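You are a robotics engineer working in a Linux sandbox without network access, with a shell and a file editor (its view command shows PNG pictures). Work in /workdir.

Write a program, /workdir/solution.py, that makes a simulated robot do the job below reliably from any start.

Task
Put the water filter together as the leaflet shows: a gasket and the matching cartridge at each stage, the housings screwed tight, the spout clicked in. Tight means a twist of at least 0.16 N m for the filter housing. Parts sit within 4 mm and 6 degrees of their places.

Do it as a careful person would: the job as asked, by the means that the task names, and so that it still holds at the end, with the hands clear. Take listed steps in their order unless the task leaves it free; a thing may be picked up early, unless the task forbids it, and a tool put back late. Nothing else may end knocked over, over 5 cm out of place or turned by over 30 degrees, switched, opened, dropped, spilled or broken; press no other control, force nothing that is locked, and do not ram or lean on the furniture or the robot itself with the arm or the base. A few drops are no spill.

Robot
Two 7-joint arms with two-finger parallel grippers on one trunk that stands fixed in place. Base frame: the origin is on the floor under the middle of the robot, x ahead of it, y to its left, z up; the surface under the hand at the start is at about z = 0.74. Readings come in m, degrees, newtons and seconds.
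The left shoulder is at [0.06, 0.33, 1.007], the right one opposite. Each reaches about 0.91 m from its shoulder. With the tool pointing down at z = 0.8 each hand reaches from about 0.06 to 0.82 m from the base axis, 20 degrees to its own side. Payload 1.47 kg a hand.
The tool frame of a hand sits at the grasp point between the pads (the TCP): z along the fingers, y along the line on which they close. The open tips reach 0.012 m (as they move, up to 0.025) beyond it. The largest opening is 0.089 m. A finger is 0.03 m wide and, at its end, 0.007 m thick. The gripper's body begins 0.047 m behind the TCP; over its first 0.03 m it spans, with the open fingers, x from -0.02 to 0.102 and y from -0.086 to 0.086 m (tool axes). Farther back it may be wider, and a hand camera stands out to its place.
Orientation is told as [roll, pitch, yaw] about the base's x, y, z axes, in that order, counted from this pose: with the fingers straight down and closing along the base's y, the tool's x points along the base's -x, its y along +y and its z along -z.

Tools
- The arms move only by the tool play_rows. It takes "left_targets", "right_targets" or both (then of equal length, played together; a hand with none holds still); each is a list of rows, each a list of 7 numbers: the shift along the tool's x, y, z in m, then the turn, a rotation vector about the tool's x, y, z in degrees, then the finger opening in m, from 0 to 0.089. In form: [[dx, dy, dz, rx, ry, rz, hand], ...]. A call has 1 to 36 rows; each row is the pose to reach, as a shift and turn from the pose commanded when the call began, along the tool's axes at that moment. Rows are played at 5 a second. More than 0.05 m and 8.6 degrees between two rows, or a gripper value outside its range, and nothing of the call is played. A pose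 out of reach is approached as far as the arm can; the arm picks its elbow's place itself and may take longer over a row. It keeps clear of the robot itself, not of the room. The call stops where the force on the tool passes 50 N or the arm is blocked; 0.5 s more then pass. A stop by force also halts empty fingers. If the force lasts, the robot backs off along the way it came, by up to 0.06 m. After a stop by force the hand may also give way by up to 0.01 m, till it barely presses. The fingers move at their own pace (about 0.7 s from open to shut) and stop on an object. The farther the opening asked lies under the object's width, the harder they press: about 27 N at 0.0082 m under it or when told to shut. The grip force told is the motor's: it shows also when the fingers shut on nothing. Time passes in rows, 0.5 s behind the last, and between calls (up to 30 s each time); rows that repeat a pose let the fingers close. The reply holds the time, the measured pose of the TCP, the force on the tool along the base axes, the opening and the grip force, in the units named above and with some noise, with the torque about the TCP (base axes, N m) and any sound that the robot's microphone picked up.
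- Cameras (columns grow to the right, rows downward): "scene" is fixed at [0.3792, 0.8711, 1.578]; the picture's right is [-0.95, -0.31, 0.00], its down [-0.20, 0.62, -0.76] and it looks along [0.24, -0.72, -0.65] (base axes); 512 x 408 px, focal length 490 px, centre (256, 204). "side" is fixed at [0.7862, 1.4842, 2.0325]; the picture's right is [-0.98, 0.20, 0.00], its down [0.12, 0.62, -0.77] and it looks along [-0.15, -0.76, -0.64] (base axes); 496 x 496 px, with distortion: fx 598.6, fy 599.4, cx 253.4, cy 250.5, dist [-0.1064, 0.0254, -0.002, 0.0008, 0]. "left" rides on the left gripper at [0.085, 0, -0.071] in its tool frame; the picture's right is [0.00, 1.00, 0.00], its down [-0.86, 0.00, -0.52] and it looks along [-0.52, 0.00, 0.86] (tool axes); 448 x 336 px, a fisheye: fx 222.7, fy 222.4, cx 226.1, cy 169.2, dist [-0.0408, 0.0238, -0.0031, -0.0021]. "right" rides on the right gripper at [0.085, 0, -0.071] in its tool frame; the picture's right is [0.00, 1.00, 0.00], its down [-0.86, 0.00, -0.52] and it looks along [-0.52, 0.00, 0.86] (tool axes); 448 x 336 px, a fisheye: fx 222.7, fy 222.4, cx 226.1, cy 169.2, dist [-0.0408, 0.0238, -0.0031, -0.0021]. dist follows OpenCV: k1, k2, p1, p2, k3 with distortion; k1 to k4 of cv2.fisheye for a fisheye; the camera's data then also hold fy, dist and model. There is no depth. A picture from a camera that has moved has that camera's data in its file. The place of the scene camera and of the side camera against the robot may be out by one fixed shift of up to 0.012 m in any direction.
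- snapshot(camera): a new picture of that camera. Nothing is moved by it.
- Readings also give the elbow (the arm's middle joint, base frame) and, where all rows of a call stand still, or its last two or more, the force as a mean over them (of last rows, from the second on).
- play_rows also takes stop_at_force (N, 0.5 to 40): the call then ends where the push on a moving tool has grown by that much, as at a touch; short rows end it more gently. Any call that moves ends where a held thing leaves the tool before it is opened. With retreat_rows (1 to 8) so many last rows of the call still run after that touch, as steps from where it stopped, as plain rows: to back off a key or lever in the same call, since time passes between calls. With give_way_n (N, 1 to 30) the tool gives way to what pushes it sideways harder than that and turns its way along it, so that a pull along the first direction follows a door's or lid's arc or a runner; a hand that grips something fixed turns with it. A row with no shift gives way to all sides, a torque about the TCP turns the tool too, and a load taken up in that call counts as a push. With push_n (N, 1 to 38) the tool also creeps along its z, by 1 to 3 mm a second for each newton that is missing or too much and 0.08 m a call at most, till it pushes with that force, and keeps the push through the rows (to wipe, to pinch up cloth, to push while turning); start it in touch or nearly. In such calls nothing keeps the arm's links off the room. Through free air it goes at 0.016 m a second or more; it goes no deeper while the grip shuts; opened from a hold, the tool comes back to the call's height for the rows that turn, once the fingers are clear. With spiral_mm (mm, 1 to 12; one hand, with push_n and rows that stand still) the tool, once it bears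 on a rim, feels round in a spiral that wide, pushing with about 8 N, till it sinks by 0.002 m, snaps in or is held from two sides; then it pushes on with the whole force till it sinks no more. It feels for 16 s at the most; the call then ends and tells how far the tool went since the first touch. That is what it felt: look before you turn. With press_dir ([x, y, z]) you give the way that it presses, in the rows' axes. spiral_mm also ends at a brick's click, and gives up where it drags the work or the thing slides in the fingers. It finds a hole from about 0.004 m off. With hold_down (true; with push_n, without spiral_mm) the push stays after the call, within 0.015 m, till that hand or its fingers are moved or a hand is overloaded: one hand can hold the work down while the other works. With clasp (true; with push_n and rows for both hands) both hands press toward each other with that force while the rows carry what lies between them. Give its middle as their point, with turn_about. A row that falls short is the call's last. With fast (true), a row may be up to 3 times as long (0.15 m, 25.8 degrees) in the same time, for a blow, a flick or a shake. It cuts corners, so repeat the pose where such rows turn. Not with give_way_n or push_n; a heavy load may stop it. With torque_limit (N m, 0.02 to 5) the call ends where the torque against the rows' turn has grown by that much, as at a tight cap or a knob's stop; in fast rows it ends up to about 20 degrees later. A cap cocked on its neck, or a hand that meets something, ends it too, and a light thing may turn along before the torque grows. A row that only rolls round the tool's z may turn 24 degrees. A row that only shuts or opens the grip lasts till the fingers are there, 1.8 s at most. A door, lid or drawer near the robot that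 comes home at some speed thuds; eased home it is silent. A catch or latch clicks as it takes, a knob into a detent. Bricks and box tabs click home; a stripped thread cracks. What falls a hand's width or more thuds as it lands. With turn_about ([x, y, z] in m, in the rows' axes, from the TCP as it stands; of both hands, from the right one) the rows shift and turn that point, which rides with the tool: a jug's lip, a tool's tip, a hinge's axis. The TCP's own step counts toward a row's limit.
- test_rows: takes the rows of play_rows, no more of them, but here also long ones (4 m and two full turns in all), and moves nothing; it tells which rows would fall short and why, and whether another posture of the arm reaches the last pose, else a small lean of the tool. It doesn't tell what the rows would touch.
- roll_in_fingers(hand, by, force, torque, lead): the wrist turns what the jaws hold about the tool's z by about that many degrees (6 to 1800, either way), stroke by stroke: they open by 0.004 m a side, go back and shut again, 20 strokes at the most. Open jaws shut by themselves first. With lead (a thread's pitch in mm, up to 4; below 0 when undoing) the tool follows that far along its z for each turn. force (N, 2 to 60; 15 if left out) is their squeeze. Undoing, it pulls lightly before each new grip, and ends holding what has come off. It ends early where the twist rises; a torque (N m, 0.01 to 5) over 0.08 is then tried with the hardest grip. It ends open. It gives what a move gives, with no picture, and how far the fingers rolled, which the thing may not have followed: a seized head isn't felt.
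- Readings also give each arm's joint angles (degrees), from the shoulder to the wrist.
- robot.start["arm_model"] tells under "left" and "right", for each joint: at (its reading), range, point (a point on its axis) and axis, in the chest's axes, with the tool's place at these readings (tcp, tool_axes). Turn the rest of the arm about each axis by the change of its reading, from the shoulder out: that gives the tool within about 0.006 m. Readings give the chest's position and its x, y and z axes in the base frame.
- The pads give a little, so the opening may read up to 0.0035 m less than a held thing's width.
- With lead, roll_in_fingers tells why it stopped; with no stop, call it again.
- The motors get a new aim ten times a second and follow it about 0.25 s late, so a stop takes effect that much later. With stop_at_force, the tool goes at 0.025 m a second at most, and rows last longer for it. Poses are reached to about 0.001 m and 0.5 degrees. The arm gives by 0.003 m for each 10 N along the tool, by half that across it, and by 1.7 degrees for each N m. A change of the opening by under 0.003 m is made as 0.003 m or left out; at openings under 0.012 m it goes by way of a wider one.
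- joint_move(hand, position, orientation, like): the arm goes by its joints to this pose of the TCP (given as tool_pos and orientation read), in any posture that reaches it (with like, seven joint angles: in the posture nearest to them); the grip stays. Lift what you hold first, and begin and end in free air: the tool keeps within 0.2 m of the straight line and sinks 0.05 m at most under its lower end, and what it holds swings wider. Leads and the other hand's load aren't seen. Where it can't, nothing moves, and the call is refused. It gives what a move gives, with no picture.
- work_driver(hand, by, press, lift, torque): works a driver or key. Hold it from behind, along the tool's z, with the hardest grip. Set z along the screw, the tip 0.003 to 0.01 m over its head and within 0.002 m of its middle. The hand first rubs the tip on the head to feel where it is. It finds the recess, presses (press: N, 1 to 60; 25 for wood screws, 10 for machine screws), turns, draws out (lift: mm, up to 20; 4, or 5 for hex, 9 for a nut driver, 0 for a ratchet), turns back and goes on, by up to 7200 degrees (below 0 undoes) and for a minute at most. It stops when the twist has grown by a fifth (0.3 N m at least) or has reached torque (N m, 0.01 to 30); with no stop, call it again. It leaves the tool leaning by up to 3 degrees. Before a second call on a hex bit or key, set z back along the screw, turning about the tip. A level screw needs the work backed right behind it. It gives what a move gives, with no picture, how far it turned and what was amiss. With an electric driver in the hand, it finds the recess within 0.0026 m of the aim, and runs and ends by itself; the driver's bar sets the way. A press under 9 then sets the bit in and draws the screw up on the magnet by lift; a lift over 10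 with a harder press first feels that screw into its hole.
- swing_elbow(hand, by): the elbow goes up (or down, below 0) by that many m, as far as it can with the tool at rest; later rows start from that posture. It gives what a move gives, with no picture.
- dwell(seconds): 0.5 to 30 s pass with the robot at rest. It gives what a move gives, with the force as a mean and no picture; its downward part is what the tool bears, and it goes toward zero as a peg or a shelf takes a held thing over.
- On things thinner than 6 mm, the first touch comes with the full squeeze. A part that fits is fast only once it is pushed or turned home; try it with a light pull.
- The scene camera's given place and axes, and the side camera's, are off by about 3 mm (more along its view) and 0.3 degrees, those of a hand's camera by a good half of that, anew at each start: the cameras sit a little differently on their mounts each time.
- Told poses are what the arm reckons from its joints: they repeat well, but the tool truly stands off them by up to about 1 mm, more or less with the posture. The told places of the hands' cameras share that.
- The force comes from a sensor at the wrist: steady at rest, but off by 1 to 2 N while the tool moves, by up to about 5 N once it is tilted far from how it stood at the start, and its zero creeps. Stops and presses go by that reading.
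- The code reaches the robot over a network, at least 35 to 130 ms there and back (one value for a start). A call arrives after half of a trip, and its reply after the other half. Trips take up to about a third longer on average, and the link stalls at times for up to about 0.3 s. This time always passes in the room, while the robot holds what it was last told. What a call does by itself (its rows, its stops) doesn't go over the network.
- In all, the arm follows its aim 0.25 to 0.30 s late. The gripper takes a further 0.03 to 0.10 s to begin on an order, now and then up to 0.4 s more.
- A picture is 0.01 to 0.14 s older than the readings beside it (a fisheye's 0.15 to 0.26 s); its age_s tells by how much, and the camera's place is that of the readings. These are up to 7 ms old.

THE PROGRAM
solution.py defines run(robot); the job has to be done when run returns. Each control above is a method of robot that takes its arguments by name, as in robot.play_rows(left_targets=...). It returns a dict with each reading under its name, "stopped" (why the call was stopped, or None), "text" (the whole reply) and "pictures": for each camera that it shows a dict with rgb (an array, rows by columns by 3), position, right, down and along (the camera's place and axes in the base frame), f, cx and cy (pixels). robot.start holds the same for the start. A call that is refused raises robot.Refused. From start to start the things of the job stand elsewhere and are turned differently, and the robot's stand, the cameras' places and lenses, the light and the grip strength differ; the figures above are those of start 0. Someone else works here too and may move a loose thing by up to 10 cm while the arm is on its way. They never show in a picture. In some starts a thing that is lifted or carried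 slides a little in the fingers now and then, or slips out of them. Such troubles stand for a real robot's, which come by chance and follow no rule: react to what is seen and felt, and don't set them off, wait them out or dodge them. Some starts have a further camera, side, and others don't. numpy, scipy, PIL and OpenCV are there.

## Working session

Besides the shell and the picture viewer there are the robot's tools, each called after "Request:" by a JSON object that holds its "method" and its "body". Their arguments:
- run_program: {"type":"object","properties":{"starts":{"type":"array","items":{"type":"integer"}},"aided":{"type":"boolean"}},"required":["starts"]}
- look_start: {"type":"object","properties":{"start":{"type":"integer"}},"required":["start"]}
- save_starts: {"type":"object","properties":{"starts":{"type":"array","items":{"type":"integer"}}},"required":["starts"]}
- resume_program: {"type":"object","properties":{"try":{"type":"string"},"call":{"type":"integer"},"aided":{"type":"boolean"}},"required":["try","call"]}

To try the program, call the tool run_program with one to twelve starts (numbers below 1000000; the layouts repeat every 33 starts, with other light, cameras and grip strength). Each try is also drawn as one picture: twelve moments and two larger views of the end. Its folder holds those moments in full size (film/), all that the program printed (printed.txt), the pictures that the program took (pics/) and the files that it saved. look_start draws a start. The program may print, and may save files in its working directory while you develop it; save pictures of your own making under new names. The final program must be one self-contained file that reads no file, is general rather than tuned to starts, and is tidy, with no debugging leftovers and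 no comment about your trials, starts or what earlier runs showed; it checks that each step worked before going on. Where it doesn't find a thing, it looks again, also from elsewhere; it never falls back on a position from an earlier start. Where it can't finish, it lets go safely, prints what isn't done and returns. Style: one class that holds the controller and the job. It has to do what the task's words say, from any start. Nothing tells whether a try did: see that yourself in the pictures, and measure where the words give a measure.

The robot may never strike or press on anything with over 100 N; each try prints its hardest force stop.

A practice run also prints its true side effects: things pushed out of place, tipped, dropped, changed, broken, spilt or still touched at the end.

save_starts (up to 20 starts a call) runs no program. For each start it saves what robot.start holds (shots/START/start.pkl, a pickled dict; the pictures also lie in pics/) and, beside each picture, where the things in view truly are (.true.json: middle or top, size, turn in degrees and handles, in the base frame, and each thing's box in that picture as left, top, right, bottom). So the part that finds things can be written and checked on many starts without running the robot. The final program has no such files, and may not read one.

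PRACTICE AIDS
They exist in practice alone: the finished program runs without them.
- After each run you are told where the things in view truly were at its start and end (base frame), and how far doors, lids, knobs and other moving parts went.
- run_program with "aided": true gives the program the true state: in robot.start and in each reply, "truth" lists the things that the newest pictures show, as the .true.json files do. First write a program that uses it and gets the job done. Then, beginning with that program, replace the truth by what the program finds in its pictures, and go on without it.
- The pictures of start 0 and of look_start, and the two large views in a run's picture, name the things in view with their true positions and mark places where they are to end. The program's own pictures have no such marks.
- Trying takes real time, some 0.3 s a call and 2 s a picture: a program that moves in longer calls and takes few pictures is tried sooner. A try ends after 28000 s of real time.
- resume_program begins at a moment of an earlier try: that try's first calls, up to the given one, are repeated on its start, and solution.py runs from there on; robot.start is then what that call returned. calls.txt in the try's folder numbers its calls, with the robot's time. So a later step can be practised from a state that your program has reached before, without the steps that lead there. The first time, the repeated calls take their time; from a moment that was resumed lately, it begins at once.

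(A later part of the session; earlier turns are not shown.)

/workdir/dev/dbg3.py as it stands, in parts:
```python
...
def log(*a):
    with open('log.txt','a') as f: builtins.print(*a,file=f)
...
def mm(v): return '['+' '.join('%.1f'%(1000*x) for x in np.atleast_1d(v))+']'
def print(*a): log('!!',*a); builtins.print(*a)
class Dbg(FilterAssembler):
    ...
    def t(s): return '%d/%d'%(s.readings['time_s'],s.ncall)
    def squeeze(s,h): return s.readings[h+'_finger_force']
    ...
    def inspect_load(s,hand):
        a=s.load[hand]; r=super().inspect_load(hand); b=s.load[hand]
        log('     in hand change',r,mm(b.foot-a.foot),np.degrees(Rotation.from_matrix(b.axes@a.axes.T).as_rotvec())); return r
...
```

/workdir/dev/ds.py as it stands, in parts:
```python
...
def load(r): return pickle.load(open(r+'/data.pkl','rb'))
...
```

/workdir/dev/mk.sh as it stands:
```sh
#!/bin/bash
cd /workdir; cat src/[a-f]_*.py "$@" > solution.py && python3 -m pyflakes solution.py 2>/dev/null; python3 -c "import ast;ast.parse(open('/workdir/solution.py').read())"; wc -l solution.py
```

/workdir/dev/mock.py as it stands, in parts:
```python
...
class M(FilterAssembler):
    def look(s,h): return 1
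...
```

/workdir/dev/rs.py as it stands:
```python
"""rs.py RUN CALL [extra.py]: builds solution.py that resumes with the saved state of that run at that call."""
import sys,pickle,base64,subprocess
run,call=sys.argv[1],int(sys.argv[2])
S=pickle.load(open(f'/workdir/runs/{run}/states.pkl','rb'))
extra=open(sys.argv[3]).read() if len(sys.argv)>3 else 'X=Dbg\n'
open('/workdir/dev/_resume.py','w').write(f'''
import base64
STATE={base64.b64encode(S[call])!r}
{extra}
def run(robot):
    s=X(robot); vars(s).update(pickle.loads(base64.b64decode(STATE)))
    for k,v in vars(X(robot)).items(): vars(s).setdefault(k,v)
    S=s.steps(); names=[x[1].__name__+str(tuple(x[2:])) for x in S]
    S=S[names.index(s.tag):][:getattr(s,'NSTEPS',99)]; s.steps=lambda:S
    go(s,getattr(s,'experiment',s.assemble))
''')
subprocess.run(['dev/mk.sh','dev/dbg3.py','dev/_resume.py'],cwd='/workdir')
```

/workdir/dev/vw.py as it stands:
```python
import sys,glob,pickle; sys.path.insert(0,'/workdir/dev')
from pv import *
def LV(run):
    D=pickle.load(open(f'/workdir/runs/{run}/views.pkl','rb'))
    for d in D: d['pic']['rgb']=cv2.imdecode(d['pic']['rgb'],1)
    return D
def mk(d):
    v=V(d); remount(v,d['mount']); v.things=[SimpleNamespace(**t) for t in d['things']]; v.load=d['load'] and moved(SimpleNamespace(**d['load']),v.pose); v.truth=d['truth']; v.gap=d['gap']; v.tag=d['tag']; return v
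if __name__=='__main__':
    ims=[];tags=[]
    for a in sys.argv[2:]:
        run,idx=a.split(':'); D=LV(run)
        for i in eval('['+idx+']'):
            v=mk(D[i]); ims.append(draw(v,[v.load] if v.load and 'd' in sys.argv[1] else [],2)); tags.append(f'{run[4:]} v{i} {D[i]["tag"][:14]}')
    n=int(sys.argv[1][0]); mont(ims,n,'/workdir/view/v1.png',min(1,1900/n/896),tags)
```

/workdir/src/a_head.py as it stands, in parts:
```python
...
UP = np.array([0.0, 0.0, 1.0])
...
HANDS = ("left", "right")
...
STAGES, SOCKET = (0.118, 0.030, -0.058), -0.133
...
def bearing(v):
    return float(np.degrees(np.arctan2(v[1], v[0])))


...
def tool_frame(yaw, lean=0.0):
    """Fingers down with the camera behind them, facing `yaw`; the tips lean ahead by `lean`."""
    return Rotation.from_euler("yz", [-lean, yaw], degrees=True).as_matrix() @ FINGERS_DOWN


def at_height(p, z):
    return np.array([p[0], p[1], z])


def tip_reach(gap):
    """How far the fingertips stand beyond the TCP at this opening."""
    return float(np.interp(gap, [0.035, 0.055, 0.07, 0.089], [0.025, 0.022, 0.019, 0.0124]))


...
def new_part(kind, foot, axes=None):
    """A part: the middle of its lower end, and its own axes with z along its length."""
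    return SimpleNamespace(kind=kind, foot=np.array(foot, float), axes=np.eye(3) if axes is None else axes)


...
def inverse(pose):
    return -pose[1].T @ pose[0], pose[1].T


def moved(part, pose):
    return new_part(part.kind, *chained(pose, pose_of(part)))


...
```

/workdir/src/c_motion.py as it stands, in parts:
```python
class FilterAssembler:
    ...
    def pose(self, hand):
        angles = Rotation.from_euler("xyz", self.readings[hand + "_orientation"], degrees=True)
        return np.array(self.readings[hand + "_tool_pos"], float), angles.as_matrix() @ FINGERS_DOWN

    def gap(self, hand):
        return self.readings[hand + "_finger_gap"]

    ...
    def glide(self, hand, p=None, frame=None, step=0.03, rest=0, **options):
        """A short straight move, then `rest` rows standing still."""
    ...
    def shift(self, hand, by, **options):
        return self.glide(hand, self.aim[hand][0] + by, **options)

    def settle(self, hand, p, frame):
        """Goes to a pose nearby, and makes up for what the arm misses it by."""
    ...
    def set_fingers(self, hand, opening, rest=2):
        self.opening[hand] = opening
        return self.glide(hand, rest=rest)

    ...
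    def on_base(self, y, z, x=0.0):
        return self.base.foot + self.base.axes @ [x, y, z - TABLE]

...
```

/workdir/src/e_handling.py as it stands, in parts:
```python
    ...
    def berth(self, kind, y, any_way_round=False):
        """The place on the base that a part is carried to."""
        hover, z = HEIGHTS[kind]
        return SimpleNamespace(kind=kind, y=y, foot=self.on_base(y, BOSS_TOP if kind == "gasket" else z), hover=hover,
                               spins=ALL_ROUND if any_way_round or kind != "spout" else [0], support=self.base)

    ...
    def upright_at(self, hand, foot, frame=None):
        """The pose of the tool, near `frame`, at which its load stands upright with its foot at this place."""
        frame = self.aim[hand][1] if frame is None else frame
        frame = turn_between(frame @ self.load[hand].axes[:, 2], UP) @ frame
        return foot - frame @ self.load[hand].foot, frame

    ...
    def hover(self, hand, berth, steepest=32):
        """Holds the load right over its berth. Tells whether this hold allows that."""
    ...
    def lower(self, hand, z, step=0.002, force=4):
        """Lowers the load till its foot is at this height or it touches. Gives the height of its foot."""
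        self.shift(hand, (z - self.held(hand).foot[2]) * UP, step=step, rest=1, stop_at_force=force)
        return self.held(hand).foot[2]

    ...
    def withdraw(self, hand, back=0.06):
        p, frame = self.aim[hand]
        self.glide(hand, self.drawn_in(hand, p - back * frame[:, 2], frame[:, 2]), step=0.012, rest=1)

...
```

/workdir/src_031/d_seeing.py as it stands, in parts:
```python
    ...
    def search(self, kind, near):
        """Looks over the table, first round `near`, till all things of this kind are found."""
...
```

```bash
cd /workdir; grep -il "pinch\|wall" dev/*.py src_0*/*.py | head; grep -h "held thing left" runs/02[5-6]*/log.txt runs/031*/log.txt | cut -c1-150 | head -30; grep -c "grip .* gasket" runs/02[56]*/log.txt runs/031*/log.txt | awk -F: '{s+=$2} END{print s}'; for f in runs/025_start{104,112,116}; do echo $f; grep -B3 -A7 "gasket slipped" $f/log.txt | cut -c1-160; done
```

```text
dev/exp3.py
src_026/b_vision.py
src_030/b_vision.py
src_031/b_vision.py
   218/165 play_rows STOP stopped in row 4 (left hand): the held thing left the tool; the commanded pose is now the measured one
   174/135 play_rows STOP stopped in row 2 (left hand): the held thing left the tool; the commanded pose is now the measured one
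!! Trouble: the left arm was stopped: stopped in row 2 (left hand): the held thing left the tool; the commanded pose is now the measured one.
   237/184 play_rows STOP stopped in row 14 (left hand): the held thing left the tool; the commanded pose is now the measured one
   302/218 play_rows STOP stopped in row 23 (left hand): the held thing left the tool; the commanded pose is now the measured one
   203/150 play_rows STOP stopped in row 3 (left hand): the held thing left the tool; the commanded pose is now the measured one
!! Trouble: the left arm was stopped: stopped in row 3 (left hand): the held thing left the tool; the commanded pose is now the measured one.
   237/182 play_rows STOP stopped in row 3 (left hand): the held thing left the tool; the commanded pose is now the measured one
   182/131 play_rows STOP stopped in row 3 (left hand): the held thing left the tool; the commanded pose is now the measured one
!! Trouble: the left arm was stopped: stopped in row 3 (left hand): the held thing left the tool; the commanded pose is now the measured one.
   228/164 play_rows STOP stopped in row 26 (left hand): the held thing left the tool; the commanded pose is now the measured one
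   315/227 play_rows STOP stopped in row 16 (left hand): the held thing left the tool; the commanded pose is now the measured one
   273/202 play_rows STOP stopped in row 23 (left hand): the held thing left the tool; the commanded pose is now the measured one
   503/314 play_rows STOP stopped in row 5 (right hand): the held thing left the tool; the commanded pose is now the measured one
   254/179 play_rows STOP stopped in row 9 (left hand): the held thing left the tool; the commanded pose is now the measured one
   388/278 play_rows STOP stopped in row 16 (left hand): the held thing left the tool; the commanded pose is now the measured one
   935/563 play_rows STOP stopped in row 2 (right hand): the held thing left the tool; the commanded pose is now the measured one
   307/224 play_rows STOP stopped in row 12 (left hand): the held thing left the tool; the commanded pose is now the measured one
   218/168 play_rows STOP stopped in row 10 (left hand): the held thing left the tool; the commanded pose is now the measured one
   261/197 play_rows STOP stopped in row 9 (left hand): the held thing left the tool; the commanded pose is now the measured one
   136/103 play_rows STOP stopped in row 3 (right hand): the held thing left the tool; the commanded pose is now the measured one
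   254/222 play_rows STOP stopped in row 3 (right hand): the held thing left the tool; the commanded pose is now the measured one
   285/253 play_rows STOP stopped in row 3 (right hand): the held thing left the tool; the commanded pose is now the measured one
116
runs/025_start104
     v30 gasket OK 1 ev 0.99 0.75 0.99 [660.8 404.6 755.0] err [-2.2 0.6 -0.0] tilt 0.0/0
   166/128 grip left gasket lean 0 twist 352 gap 0.0333 2.0 miss [-0.3 -0.2 0.0] Fz 2.2
     v31 base OK 1 ev 0.31 0.85 0.70 [643.1 -11.3 740.0] err [-1.9 0.7 0.0] tilt 0.0/0 yaw -0.2/0.0
!! Trouble: the gasket slipped out of the fingers.
     v33 gasket OK 2 ev 0.90 0.92 0.99 [651.4 110.3 784.1] err [-1.6 -0.7 0.1] tilt 19.8/20
     v35 base OK 1 ev 0.59 0.96 0.91 [643.2 -12.4 740.0] err [-1.8 -0.4 0.0] tilt 0.0/0 yaw -0.3/0.0
     v36 gasket OK 1 ev 0.78 0.90 0.97 [644.2 109.4 780.9] err [-0.8 0.4 -2.1] tilt 15.8/17
!! Trouble: the gasket is not seen to sit in its place.
     v38 gasket OK 2 ev 0.89 0.91 0.94 [644.9 108.8 782.2] err [-0.1 -0.2 -0.8] tilt 15.4/17
     v40 base OK 1 ev 0.74 0.97 0.87 [643.6 -12.7 740.0] err [-1.4 -0.7 0.0] tilt 0.0/0 yaw -0.3/0.0
     v41 gasket OK 1 ev 0.62 0.95 0.86 [643.5 105.1 773.4] err [-1.5 0.1 -1.6] tilt 1.5/0
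runs/025_start112
     v20 gasket OK 1 ev 0.99 0.87 0.99 [661.8 229.0 755.0] err [-1.2 1.0 -0.0] tilt 0.0/0
   100/72 grip left gasket lean 4 twist 9 gap 0.0328 2.6 miss [-0.1 -0.3 0.9] Fz 2.4
     v21 base OK 1 ev 0.74 0.94 0.81 [645.1 -11.1 740.0] err [0.1 0.9 0.0] tilt 0.0/0 yaw 0.1/0.0
!! Trouble: the gasket slipped out of the fingers.
     v23 gasket OK 2 ev 0.89 0.86 0.99 [645.9 -63.3 783.6] err [-1.1 1.7 -0.4] tilt 19.0/19
     v25 base OK 1 ev 0.80 0.95 0.92 [644.3 -12.4 740.0] err [-0.7 -0.4 0.0] tilt 0.0/0 yaw 0.3/0.0
     v26 gasket OK 1 ev 0.64 0.92 0.83 [644.5 -71.4 776.0] err [-0.5 -0.4 1.0] tilt 0.5/0
150/106 fit_gasket(1,) cpu 8
     v27 gasket OK 1 ev 0.99 0.96 0.99 [663.3 316.4 755.0] err [0.3 0.4 -0.0] tilt 0.0/0
     v28 gasket OK 1 ev 0.99 0.79 0.99 [663.8 317.0 755.0] err [0.8 1.0 -0.0] tilt 0.0/0
   169/121 grip left gasket lean 0 twist 181 gap 0.0328 1.8 miss [0.1 -0.2 1.0] Fz 2.5
runs/025_start116
   201/149 grip left gasket lean 8 twist 49 gap 0.0376 16.1 miss [1.8 0.5 2.4] Fz 3.8
   203/150 play_rows STOP stopped in row 3 (left hand): the held thing left the tool; the commanded pose is now the measured one
!! Trouble: the left arm was stopped: stopped in row 3 (left hand): the held thing left the tool; the commanded pose is now the measured one.
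!! Trouble: the gasket slipped out of the fingers.
     v35 gasket NO 2 ev 0.67 0.29 0.00 [644.5 5.4 778.1] err [-0.5 88.4 3.1] tilt 15.9/0
   214/159 scan (0.35,) {}
     v38 tray OK 3 ev 0.96 0.76 0.74 [730.6 242.3 740.0] err [-0.4 -0.7 0.0] tilt 0.0/0 yaw 36.8/37.0
     v38 gasket OK 3 ev 0.99 0.78 0.92 [656.2 297.6 747.6] err [0.2 0.6 -3.4] tilt 9.8/11
     v38 sediment OK 3 ev 0.98 0.93 0.92 [752.2 251.0 791.5] err [-0.8 -1.0 0.5] tilt 0.0/0
     v38 carbon OK 3 ev 0.98 0.89 0.44 [816.8 193.3 791.5] err [-2.2 0.3 0.5] tilt 0.0/0
     v38 mineral OK 3 ev 0.98 0.98 0.98 [718.4 303.0 791.5] err [-0.6 -1.0 0.5] tilt 0.0/0
--
     v40 gasket OK 1 ev 0.99 0.81 0.97 [656.9 299.0 747.6] err [0.9 2.0 -3.4] tilt 9.8/11
   236/181 grip left gasket lean 6 twist 65 gap 0.0572 27.9 miss [-0.1 0.5 0.3] Fz 0.5
   237/182 play_rows STOP stopped in row 3 (left hand): the held thing left the tool; the commanded pose is now the measured one
!! Trouble: the gasket slipped out of the fingers.
     v42 gasket NO 2 ev 0.64 0.32 0.00 [644.0 5.5 777.8] err [-1.0 88.5 2.8] tilt 15.6/0
   247/190 scan (0.35,) {}
     v45 tray OK 3 ev 0.84 0.81 0.83 [727.8 243.8 740.0] err [-1.2 -1.2 0.0] tilt 0.0/0 yaw 36.8/37.0
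     v45 sediment OK 3 ev 0.98 0.94 0.92 [750.7 251.7 791.5] err [-1.3 -1.3 0.5] tilt 0.0/0
     v45 carbon OK 3 ev 0.98 0.86 0.43 [815.0 193.9 791.5] err [-2.0 -0.1 0.5] tilt 0.0/0
     v45 mineral OK 3 ev 0.98 0.95 0.97 [717.0 303.6 791.5] err [-1.0 -2.4 0.5] tilt 0.0/0
     v45 gasket OK 3 ev 0.99 0.76 0.95 [656.7 303.3 747.1] err [-0.3 0.3 -3.9] tilt 10.1/11
```

```bash
cd /workdir; cat > dev/x3.py <<'E'
class X(Dbg):
    def z(s,tag):
        h='right'; T=[t for t in s.truth if 'gasket' in t['name']]
        log(tag,'tcp',mm(s.pose(h)[0]),'gap',s.gap(h),s.squeeze(h),'F',s.readings[h+'_wrist_force'],'tips',mm(s.pose(h)[0][2]-tip_reach(s.gap(h))),[(mm(t['centre']),t['tilt']) for t in T if t['centre'][1]<0.1])
    def experiment(s):
        h='right'; s.aim={k:s.pose(k) for k in HANDS}; s.loose=[t for t in s.loose if t.kind!='gasket']
        fr=tool_frame(bearing(-s.pose(h)[1][:,0])); ring=np.array([0.503,-0.118,0.740]); wall=ring+0.022*fr[:,1]
        s.opening[h]=0.022; s.glide(h,at_height(wall,0.8),fr,rest=3); s.settle(h,at_height(wall,0.775),fr)
        s.shift(h,-0.02*UP,step=0.002,stop_at_force=3); s.look(h); s.z('touch ring')
        s.set_fingers(h,0.0,rest=4); s.look(h); s.z('shut')
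        s.load[h]=moved(new_part('gasket',ring),inverse(s.pose(h)))
        s.shift(h,0.03*UP,step=0.01,rest=2); s.look(h); s.z('lift')
        s.inspect_load(h); log(mm(s.load[h].foot))
        y=STAGES[2]
        log(s.hover(h,s.berth('gasket',y))); s.z('hover'); s.inspect_load(h); log(mm(s.load[h].foot))
        s.settle(h,*s.upright_at(h,s.on_base(y,0.81)))
        s.lower(h,0.78); s.look(h); s.z('down')
        s.load[h]=None; s.set_fingers(h,0.018); s.look(h); s.z('open'); s.withdraw(h); s.look(h); s.z('away')
E
python3 dev/rs.py 031_start178 59 dev/x3.py
```

```text
1650 solution.py
```

Request:
{"method": "resume_program", "body": {"try": "031_start178", "call": 97, "aided": true}}

```text
start 178: the program ran to its end; ended at 162 s after 31 calls; force stops 0; side effects: none; picture: runs/037_start178/film.png
truly, at the start (base frame, m): rubber gasket middle [0.663, 0.404, 0.755], turned -90.0 degrees; sediment cartridge middle [0.734, 0.283, 0.791], turned -45.0 degrees; rubber gasket middle [0.663, 0.316, 0.755], turned -90.0 degrees; carbon cartridge middle [0.747, 0.228, 0.791], turned -90.0 degrees; rubber gasket middle [0.663, 0.228, 0.755], turned -90.0 degrees; mineral cartridge middle [0.747, 0.404, 0.791], turned -90.0 degrees; filter housing middle [0.726, -0.231, 0.773], turned -173.0 degrees; filter housing middle [0.737, -0.33, 0.804], turned -91.0 degrees; filter housing middle [0.692, -0.432, 0.773], turned 175.0 degrees; gooseneck spout middle [0.628, -0.284, 0.837], turned -91.0 degrees
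truly, at the end (base frame, m): rubber gasket middle [0.663, 0.404, 0.755], turned -90.0 degrees; sediment cartridge middle [0.734, 0.283, 0.791], turned -45.0 degrees; rubber gasket middle [0.663, 0.316, 0.755], turned -90.0 degrees; carbon cartridge middle [0.747, 0.228, 0.791], turned -90.0 degrees; rubber gasket middle [0.646, -0.072, 0.783], turned 69.0 degrees; mineral cartridge middle [0.747, 0.404, 0.791], turned -90.0 degrees; filter housing middle [0.726, -0.231, 0.773], turned -173.0 degrees; filter housing middle [0.737, -0.33, 0.804], turned -91.0 degrees; filter housing middle [0.692, -0.432, 0.773], turned 175.0 degrees; gooseneck spout middle [0.628, -0.284, 0.837], turned -91.0 degrees; filter base middle [0.645, -0.012, 0.772], turned -90.0 degrees; parts tray middle [0.707, -0.33, 0.759], turned -91.0 degrees; leaflet middle [0.948, 0.066, 0.873], turned -88.0 degrees; parts tray middle [0.705, 0.316, 0.746], turned -90.0 degrees
```

```bash
cd /workdir; cat runs/037_start178/log.txt | cut -c1-220;  python3 dev/vw.py 3 037_start178:0,1,2,5,6,8
```

```text
touch ring tcp [524.7 -123.8 765.0] gap 0.022 0.0 F [0.2, -0.6, 0.6] tips [740.0] [('[503.0 -118.0 742.0]', 180)]
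shut tcp [524.8 -123.8 765.0] gap 0.0108 20.2 F [0.3, -0.5, 0.2] tips [740.0] [('[503.0 -119.0 743.0]', 179)]
lift tcp [524.6 -124.0 795.2] gap 0.0108 19.9 F [0.5, -0.4, 0.2] tips [770.2] [('[503.0 -119.0 773.0]', 179)]
       fit_load v3 3 5 score 1.41 err [-0.0 0.8 -0.1] tilt 0.7/179
     in hand change True [0.1 0.2 -0.7] [ 0.1 -0.7  0. ]
[-0.0 -22.3 24.4]
     v4 base OK 1 ev 0.43 0.95 0.94 sc 1.42 [644.7 -13.6 740.0] err [-0.3 -1.6 0.0] tilt 0.0/0 yaw -0.1/0.0
True
hover tcp [665.5 -78.0 859.0] gap 0.0108 20.1 F [0.5, -0.2, 0.4] tips [834.0] [('[643.0 -73.0 837.0]', 179)]
       fit_load v5 3 5 score 1.44 err [0.1 1.2 -0.2] tilt 0.1/179
     in hand change True [0.0 0.0 -0.1] [ 0.1 -0.1  0. ]
[-0.0 -22.2 24.3]
   158/85 lower to [780.0] got [645.4 -72.2 796.3] F [1.9, -1.2, 1.2] gap 0.0108 20.4 lean 0 twist 232
down tcp [666.8 -78.4 820.6] gap 0.0108 20.4 F [1.9, -1.2, 1.2] tips [795.6] [('[645.0 -73.0 798.0]', 179)]
open tcp [666.1 -77.9 822.1] gap 0.0176 0.0 F [1.5, -1.5, 2.9] tips [797.1] [('[646.0 -72.0 783.0]', 163)]
away tcp [665.2 -78.5 880.9] gap 0.018 0.0 F [0.4, -0.4, 0.5] tips [855.9] [('[646.0 -72.0 783.0]', 163)]
162/90 real 56
```

View /workdir/view/v1.png

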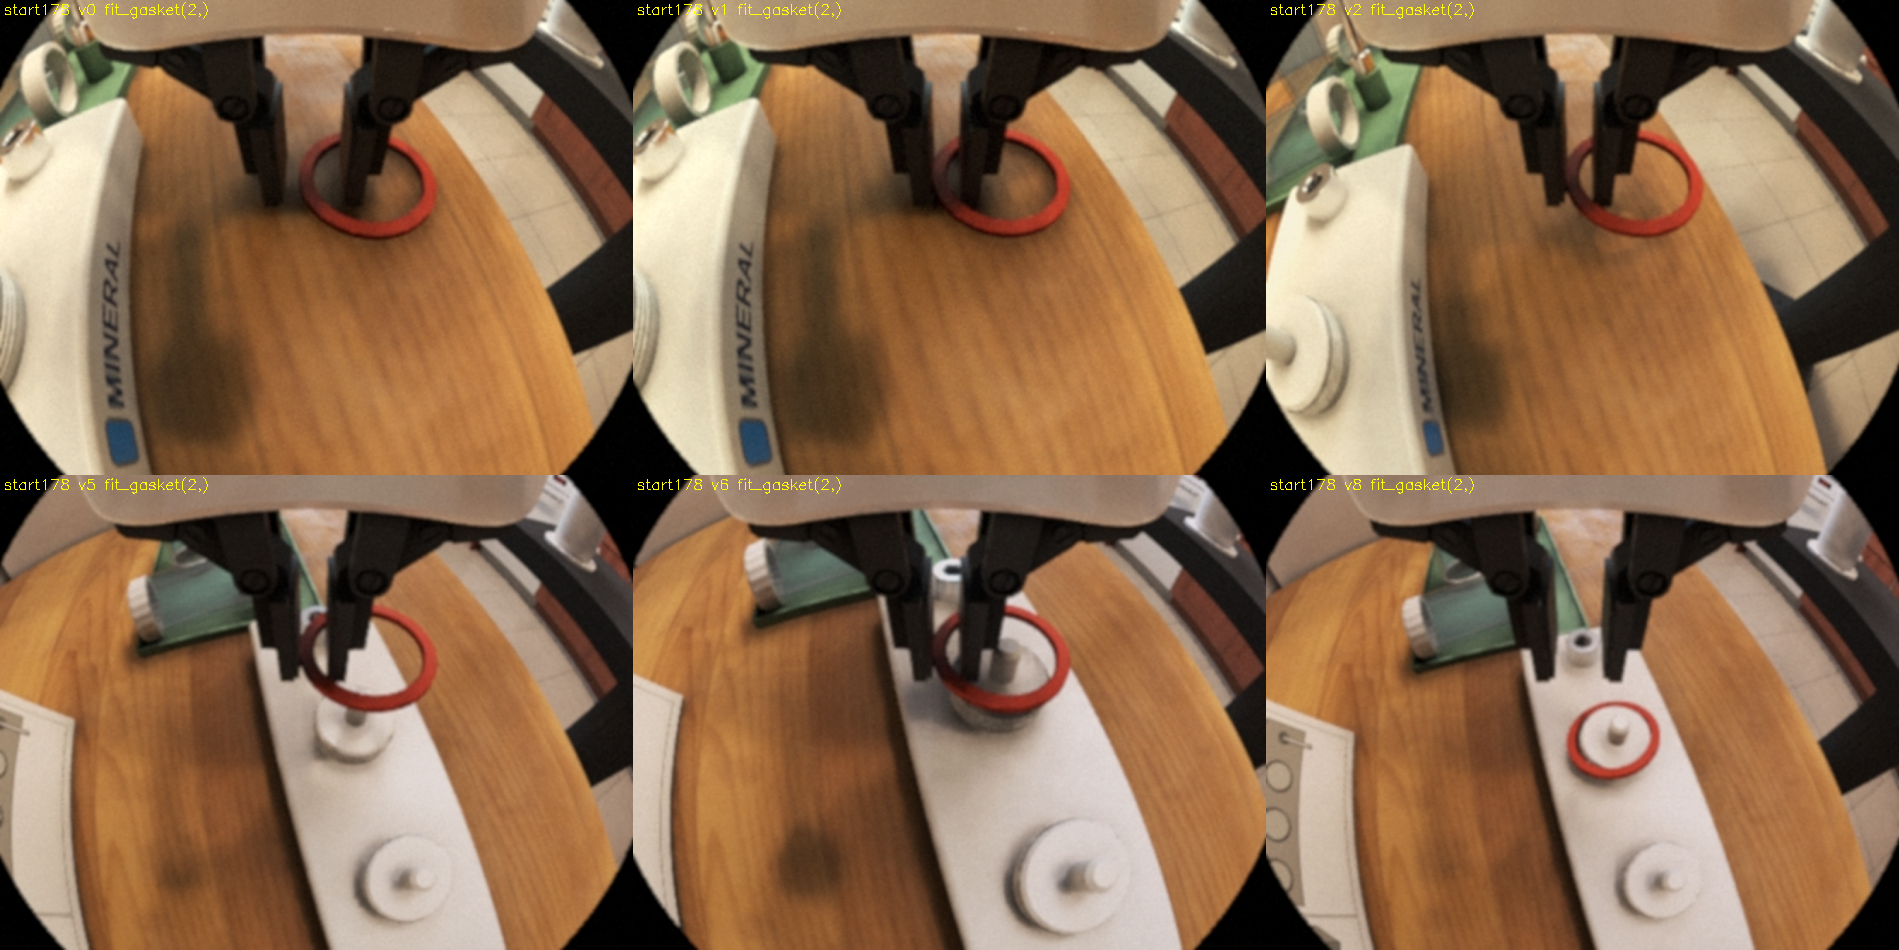

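```bash
cd /workdir/dev; cat pv.py | head -40; cat > q18.py <<'E'
import sys,glob,pickle,re; sys.path.insert(0,'/workdir/dev')
from vw import *
cases=[]
for f in sorted(glob.glob('/workdir/runs/0[23][0-9]_*/log.txt')):
    run=f.split('/')[-2]
    if int(run[:3])<25: continue
    L=[l for l in open(f) if re.search(r'v\d+ gasket (OK|NO) 3 ',l) and 'err' in l]
    if not L: continue
    D=None; seen=[]
    for l in L:
        i=int(re.search(r'v(\d+)',l).group(1))
        if i<20: continue
        D=D or LV(run)
        est=np.array([float(x) for x in re.search(r'\[([^\]]*)\] err',l).group(1).split()])/1000
        T=[t for d in D[i-2:i+1] for t in d['truth'] if 'gasket' in t['name']]
        t=min(T,key=lambda t:np.linalg.norm(est-t['centre']))
        if np.linalg.norm(est-t['centre'])>0.02 or (abs(t['centre'][2]-0.755)<0.0006 and t['tilt']==0): continue
        if sum(np.linalg.norm(np.array(t['centre'])-c)<0.002 for c in seen)>1: continue
        seen.append(np.array(t['centre'])); cases.append((run,i,D[i-2:i+1],t))
        print(run,i,t['centre'],t['tilt'],l.split('err')[1].strip())
pickle.dump(cases,open('q18.pkl','wb'))
E
python3 q18.py
```

```text
import sys,time; sys.path.insert(0,'/workdir/dev')
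from ds import *
exec(open('/workdir/src/a_head.py').read()+open('/workdir/src/b_vision.py').read())
np.set_printoptions(precision=3,suppress=True,linewidth=220)
def V(d):
    v=new_view(d['pic'],d['pose'],d['gap']); v.hand=d['hand']; return v
def cmap(v):
    m=v.maps; im=m['white'][...,None]*[255,255,255]+m['green'][...,None]*[0,160,0]+m['red'][...,None]*[255,0,0]+m['blue'][...,None]*[0,0,255]+m['black'][...,None]*[200,0,200]
    return im*(0.4+0.6*v.free[...,None])+(1-v.free[...,None])*40
def masked(v): return v.rgb*(0.6+0.4*v.free[...,None])+(1-v.free[...,None])*[0,0,70]
def draw(v,parts,sc=2,shape=None,im=None):
    im=cv2.resize(np.clip(v.rgb if im is None else im,0,255).astype(np.uint8),None,fx=sc,fy=sc,interpolation=cv2.INTER_CUBIC)
    for p in parts:
        P,o,sh=outline(SHAPES[p.kind],p.foot,p.axes,v.eye)
        for u in project(v,P[sh]): cv2.circle(im,tuple(int(round(x*16)) for x in (u+0.5)*sc-0.5),16,(0,255,255),-1,cv2.LINE_AA,4)
    return im
def tbase(D):
    b=[t for t in alltruth(D) if 'base' in t['name']][0]; return new_part('base',at_height(b['centre'],TABLE))
def tparts(D):
    out=[]
    for t in alltruth(D):
        n=t['name']; c=np.array(t['centre'],float)
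        k=next((k for k in list(SIZE)+['tray','base'] if k in n),None)
        if k is None: continue
        if k=='spout': p=new_part(k,at_height(c,t['foot_top_z'][0])+0.031*heading(t['yaw']+90),turn(UP,t['yaw']+90)@turn([0,-1,0],2))
        elif k in('tray','base'): p=new_part(k,at_height(c,TABLE),turn(UP,t['yaw']+90))
        else: p=new_part(k,c-UP*SIZE[k][1]/2)
        p.tilt=t['tilt']; out.append(p)
    return out
def calviews(D):
    vs=[V(d) for d in D]
    for v,d in zip(vs,D): v.tag=d['tag']
    for h in HANDS:
        b=tbase(D); c=[v for v in vs if v.hand==h and v.tag in('cal','find')]
        m=refine(b,c,(.01,.01,.0007,.2,.2,3),reaches=(8,5,3,2,2),camera_spread=1)
        for v in vs:
            if v.hand==h and v.tag not in('cal','find'): remount(v,m)
    return vs
def ptilt(p): return angle_between(p.axes[:,2],UP)
def oldview(f):
025_start116 38 [0.656, 0.297, 0.751] 11 [0.2 0.6 -3.4] tilt 9.8/11
025_start116 45 [0.657, 0.303, 0.751] 11 [-0.3 0.3 -3.9] tilt 10.1/11
031_start154 36 [0.524, 0.313, 0.742] 0 [-0.8 0.4 0.0] tilt 0.0/0
031_start178 25 [0.503, -0.118, 0.742] 180 [-0.7 1.6 -0.0] tilt 0.0/180
031_start178 32 [0.505, -0.118, 0.742] 180 [-0.3 1.8 -0.0] tilt 0.0/180
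031_start178 60 [0.506, -0.119, 0.742] 180 [-0.7 1.7 -0.0] tilt 0.0/180
036_start0 60 [0.636, 0.378, 0.754] 2 [0.2 0.8 1.0] tilt 0.0/2
036_start154 38 [0.634, 0.283, 0.755] 1 [0.3 -0.2 0.0] tilt 0.0/1
036_start154 45 [0.647, 0.191, 0.754] 178 [2.7 -0.2 -12.0] tilt 0.0/178
036_start154 45 [0.647, 0.191, 0.754] 178 [-1.2 -0.2 1.0] tilt 0.0/178
036_start164 60 [0.648, 0.319, 0.752] 12 [2.0 4.1 -7.4] tilt 6.1/12
036_start164 65 [0.648, 0.319, 0.752] 12 [1.4 3.4 -7.4] tilt 6.0/12
036_start17 32 [0.645, -0.078, 0.784] 19 [0.5 -1.3 -9.0] tilt 0.0/19
036_start17 49 [0.634, 0.272, 0.755] 1 [-0.9 -0.6 -0.0] tilt 0.0/1
036_start178 25 [0.646, 0.023, 0.784] 19 [1.6 -2.1 -9.0] tilt 0.0/19
036_start178 60 [0.633, 0.372, 0.755] 1 [0.5 -1.4 -0.0] tilt 0.0/1
036_start41 62 [0.658, 0.48, 0.752] 12 [0.9 2.2 -6.4] tilt 8.3/12
036_start41 67 [0.658, 0.48, 0.752] 12 [0.2 2.2 -6.5] tilt 8.2/12
```

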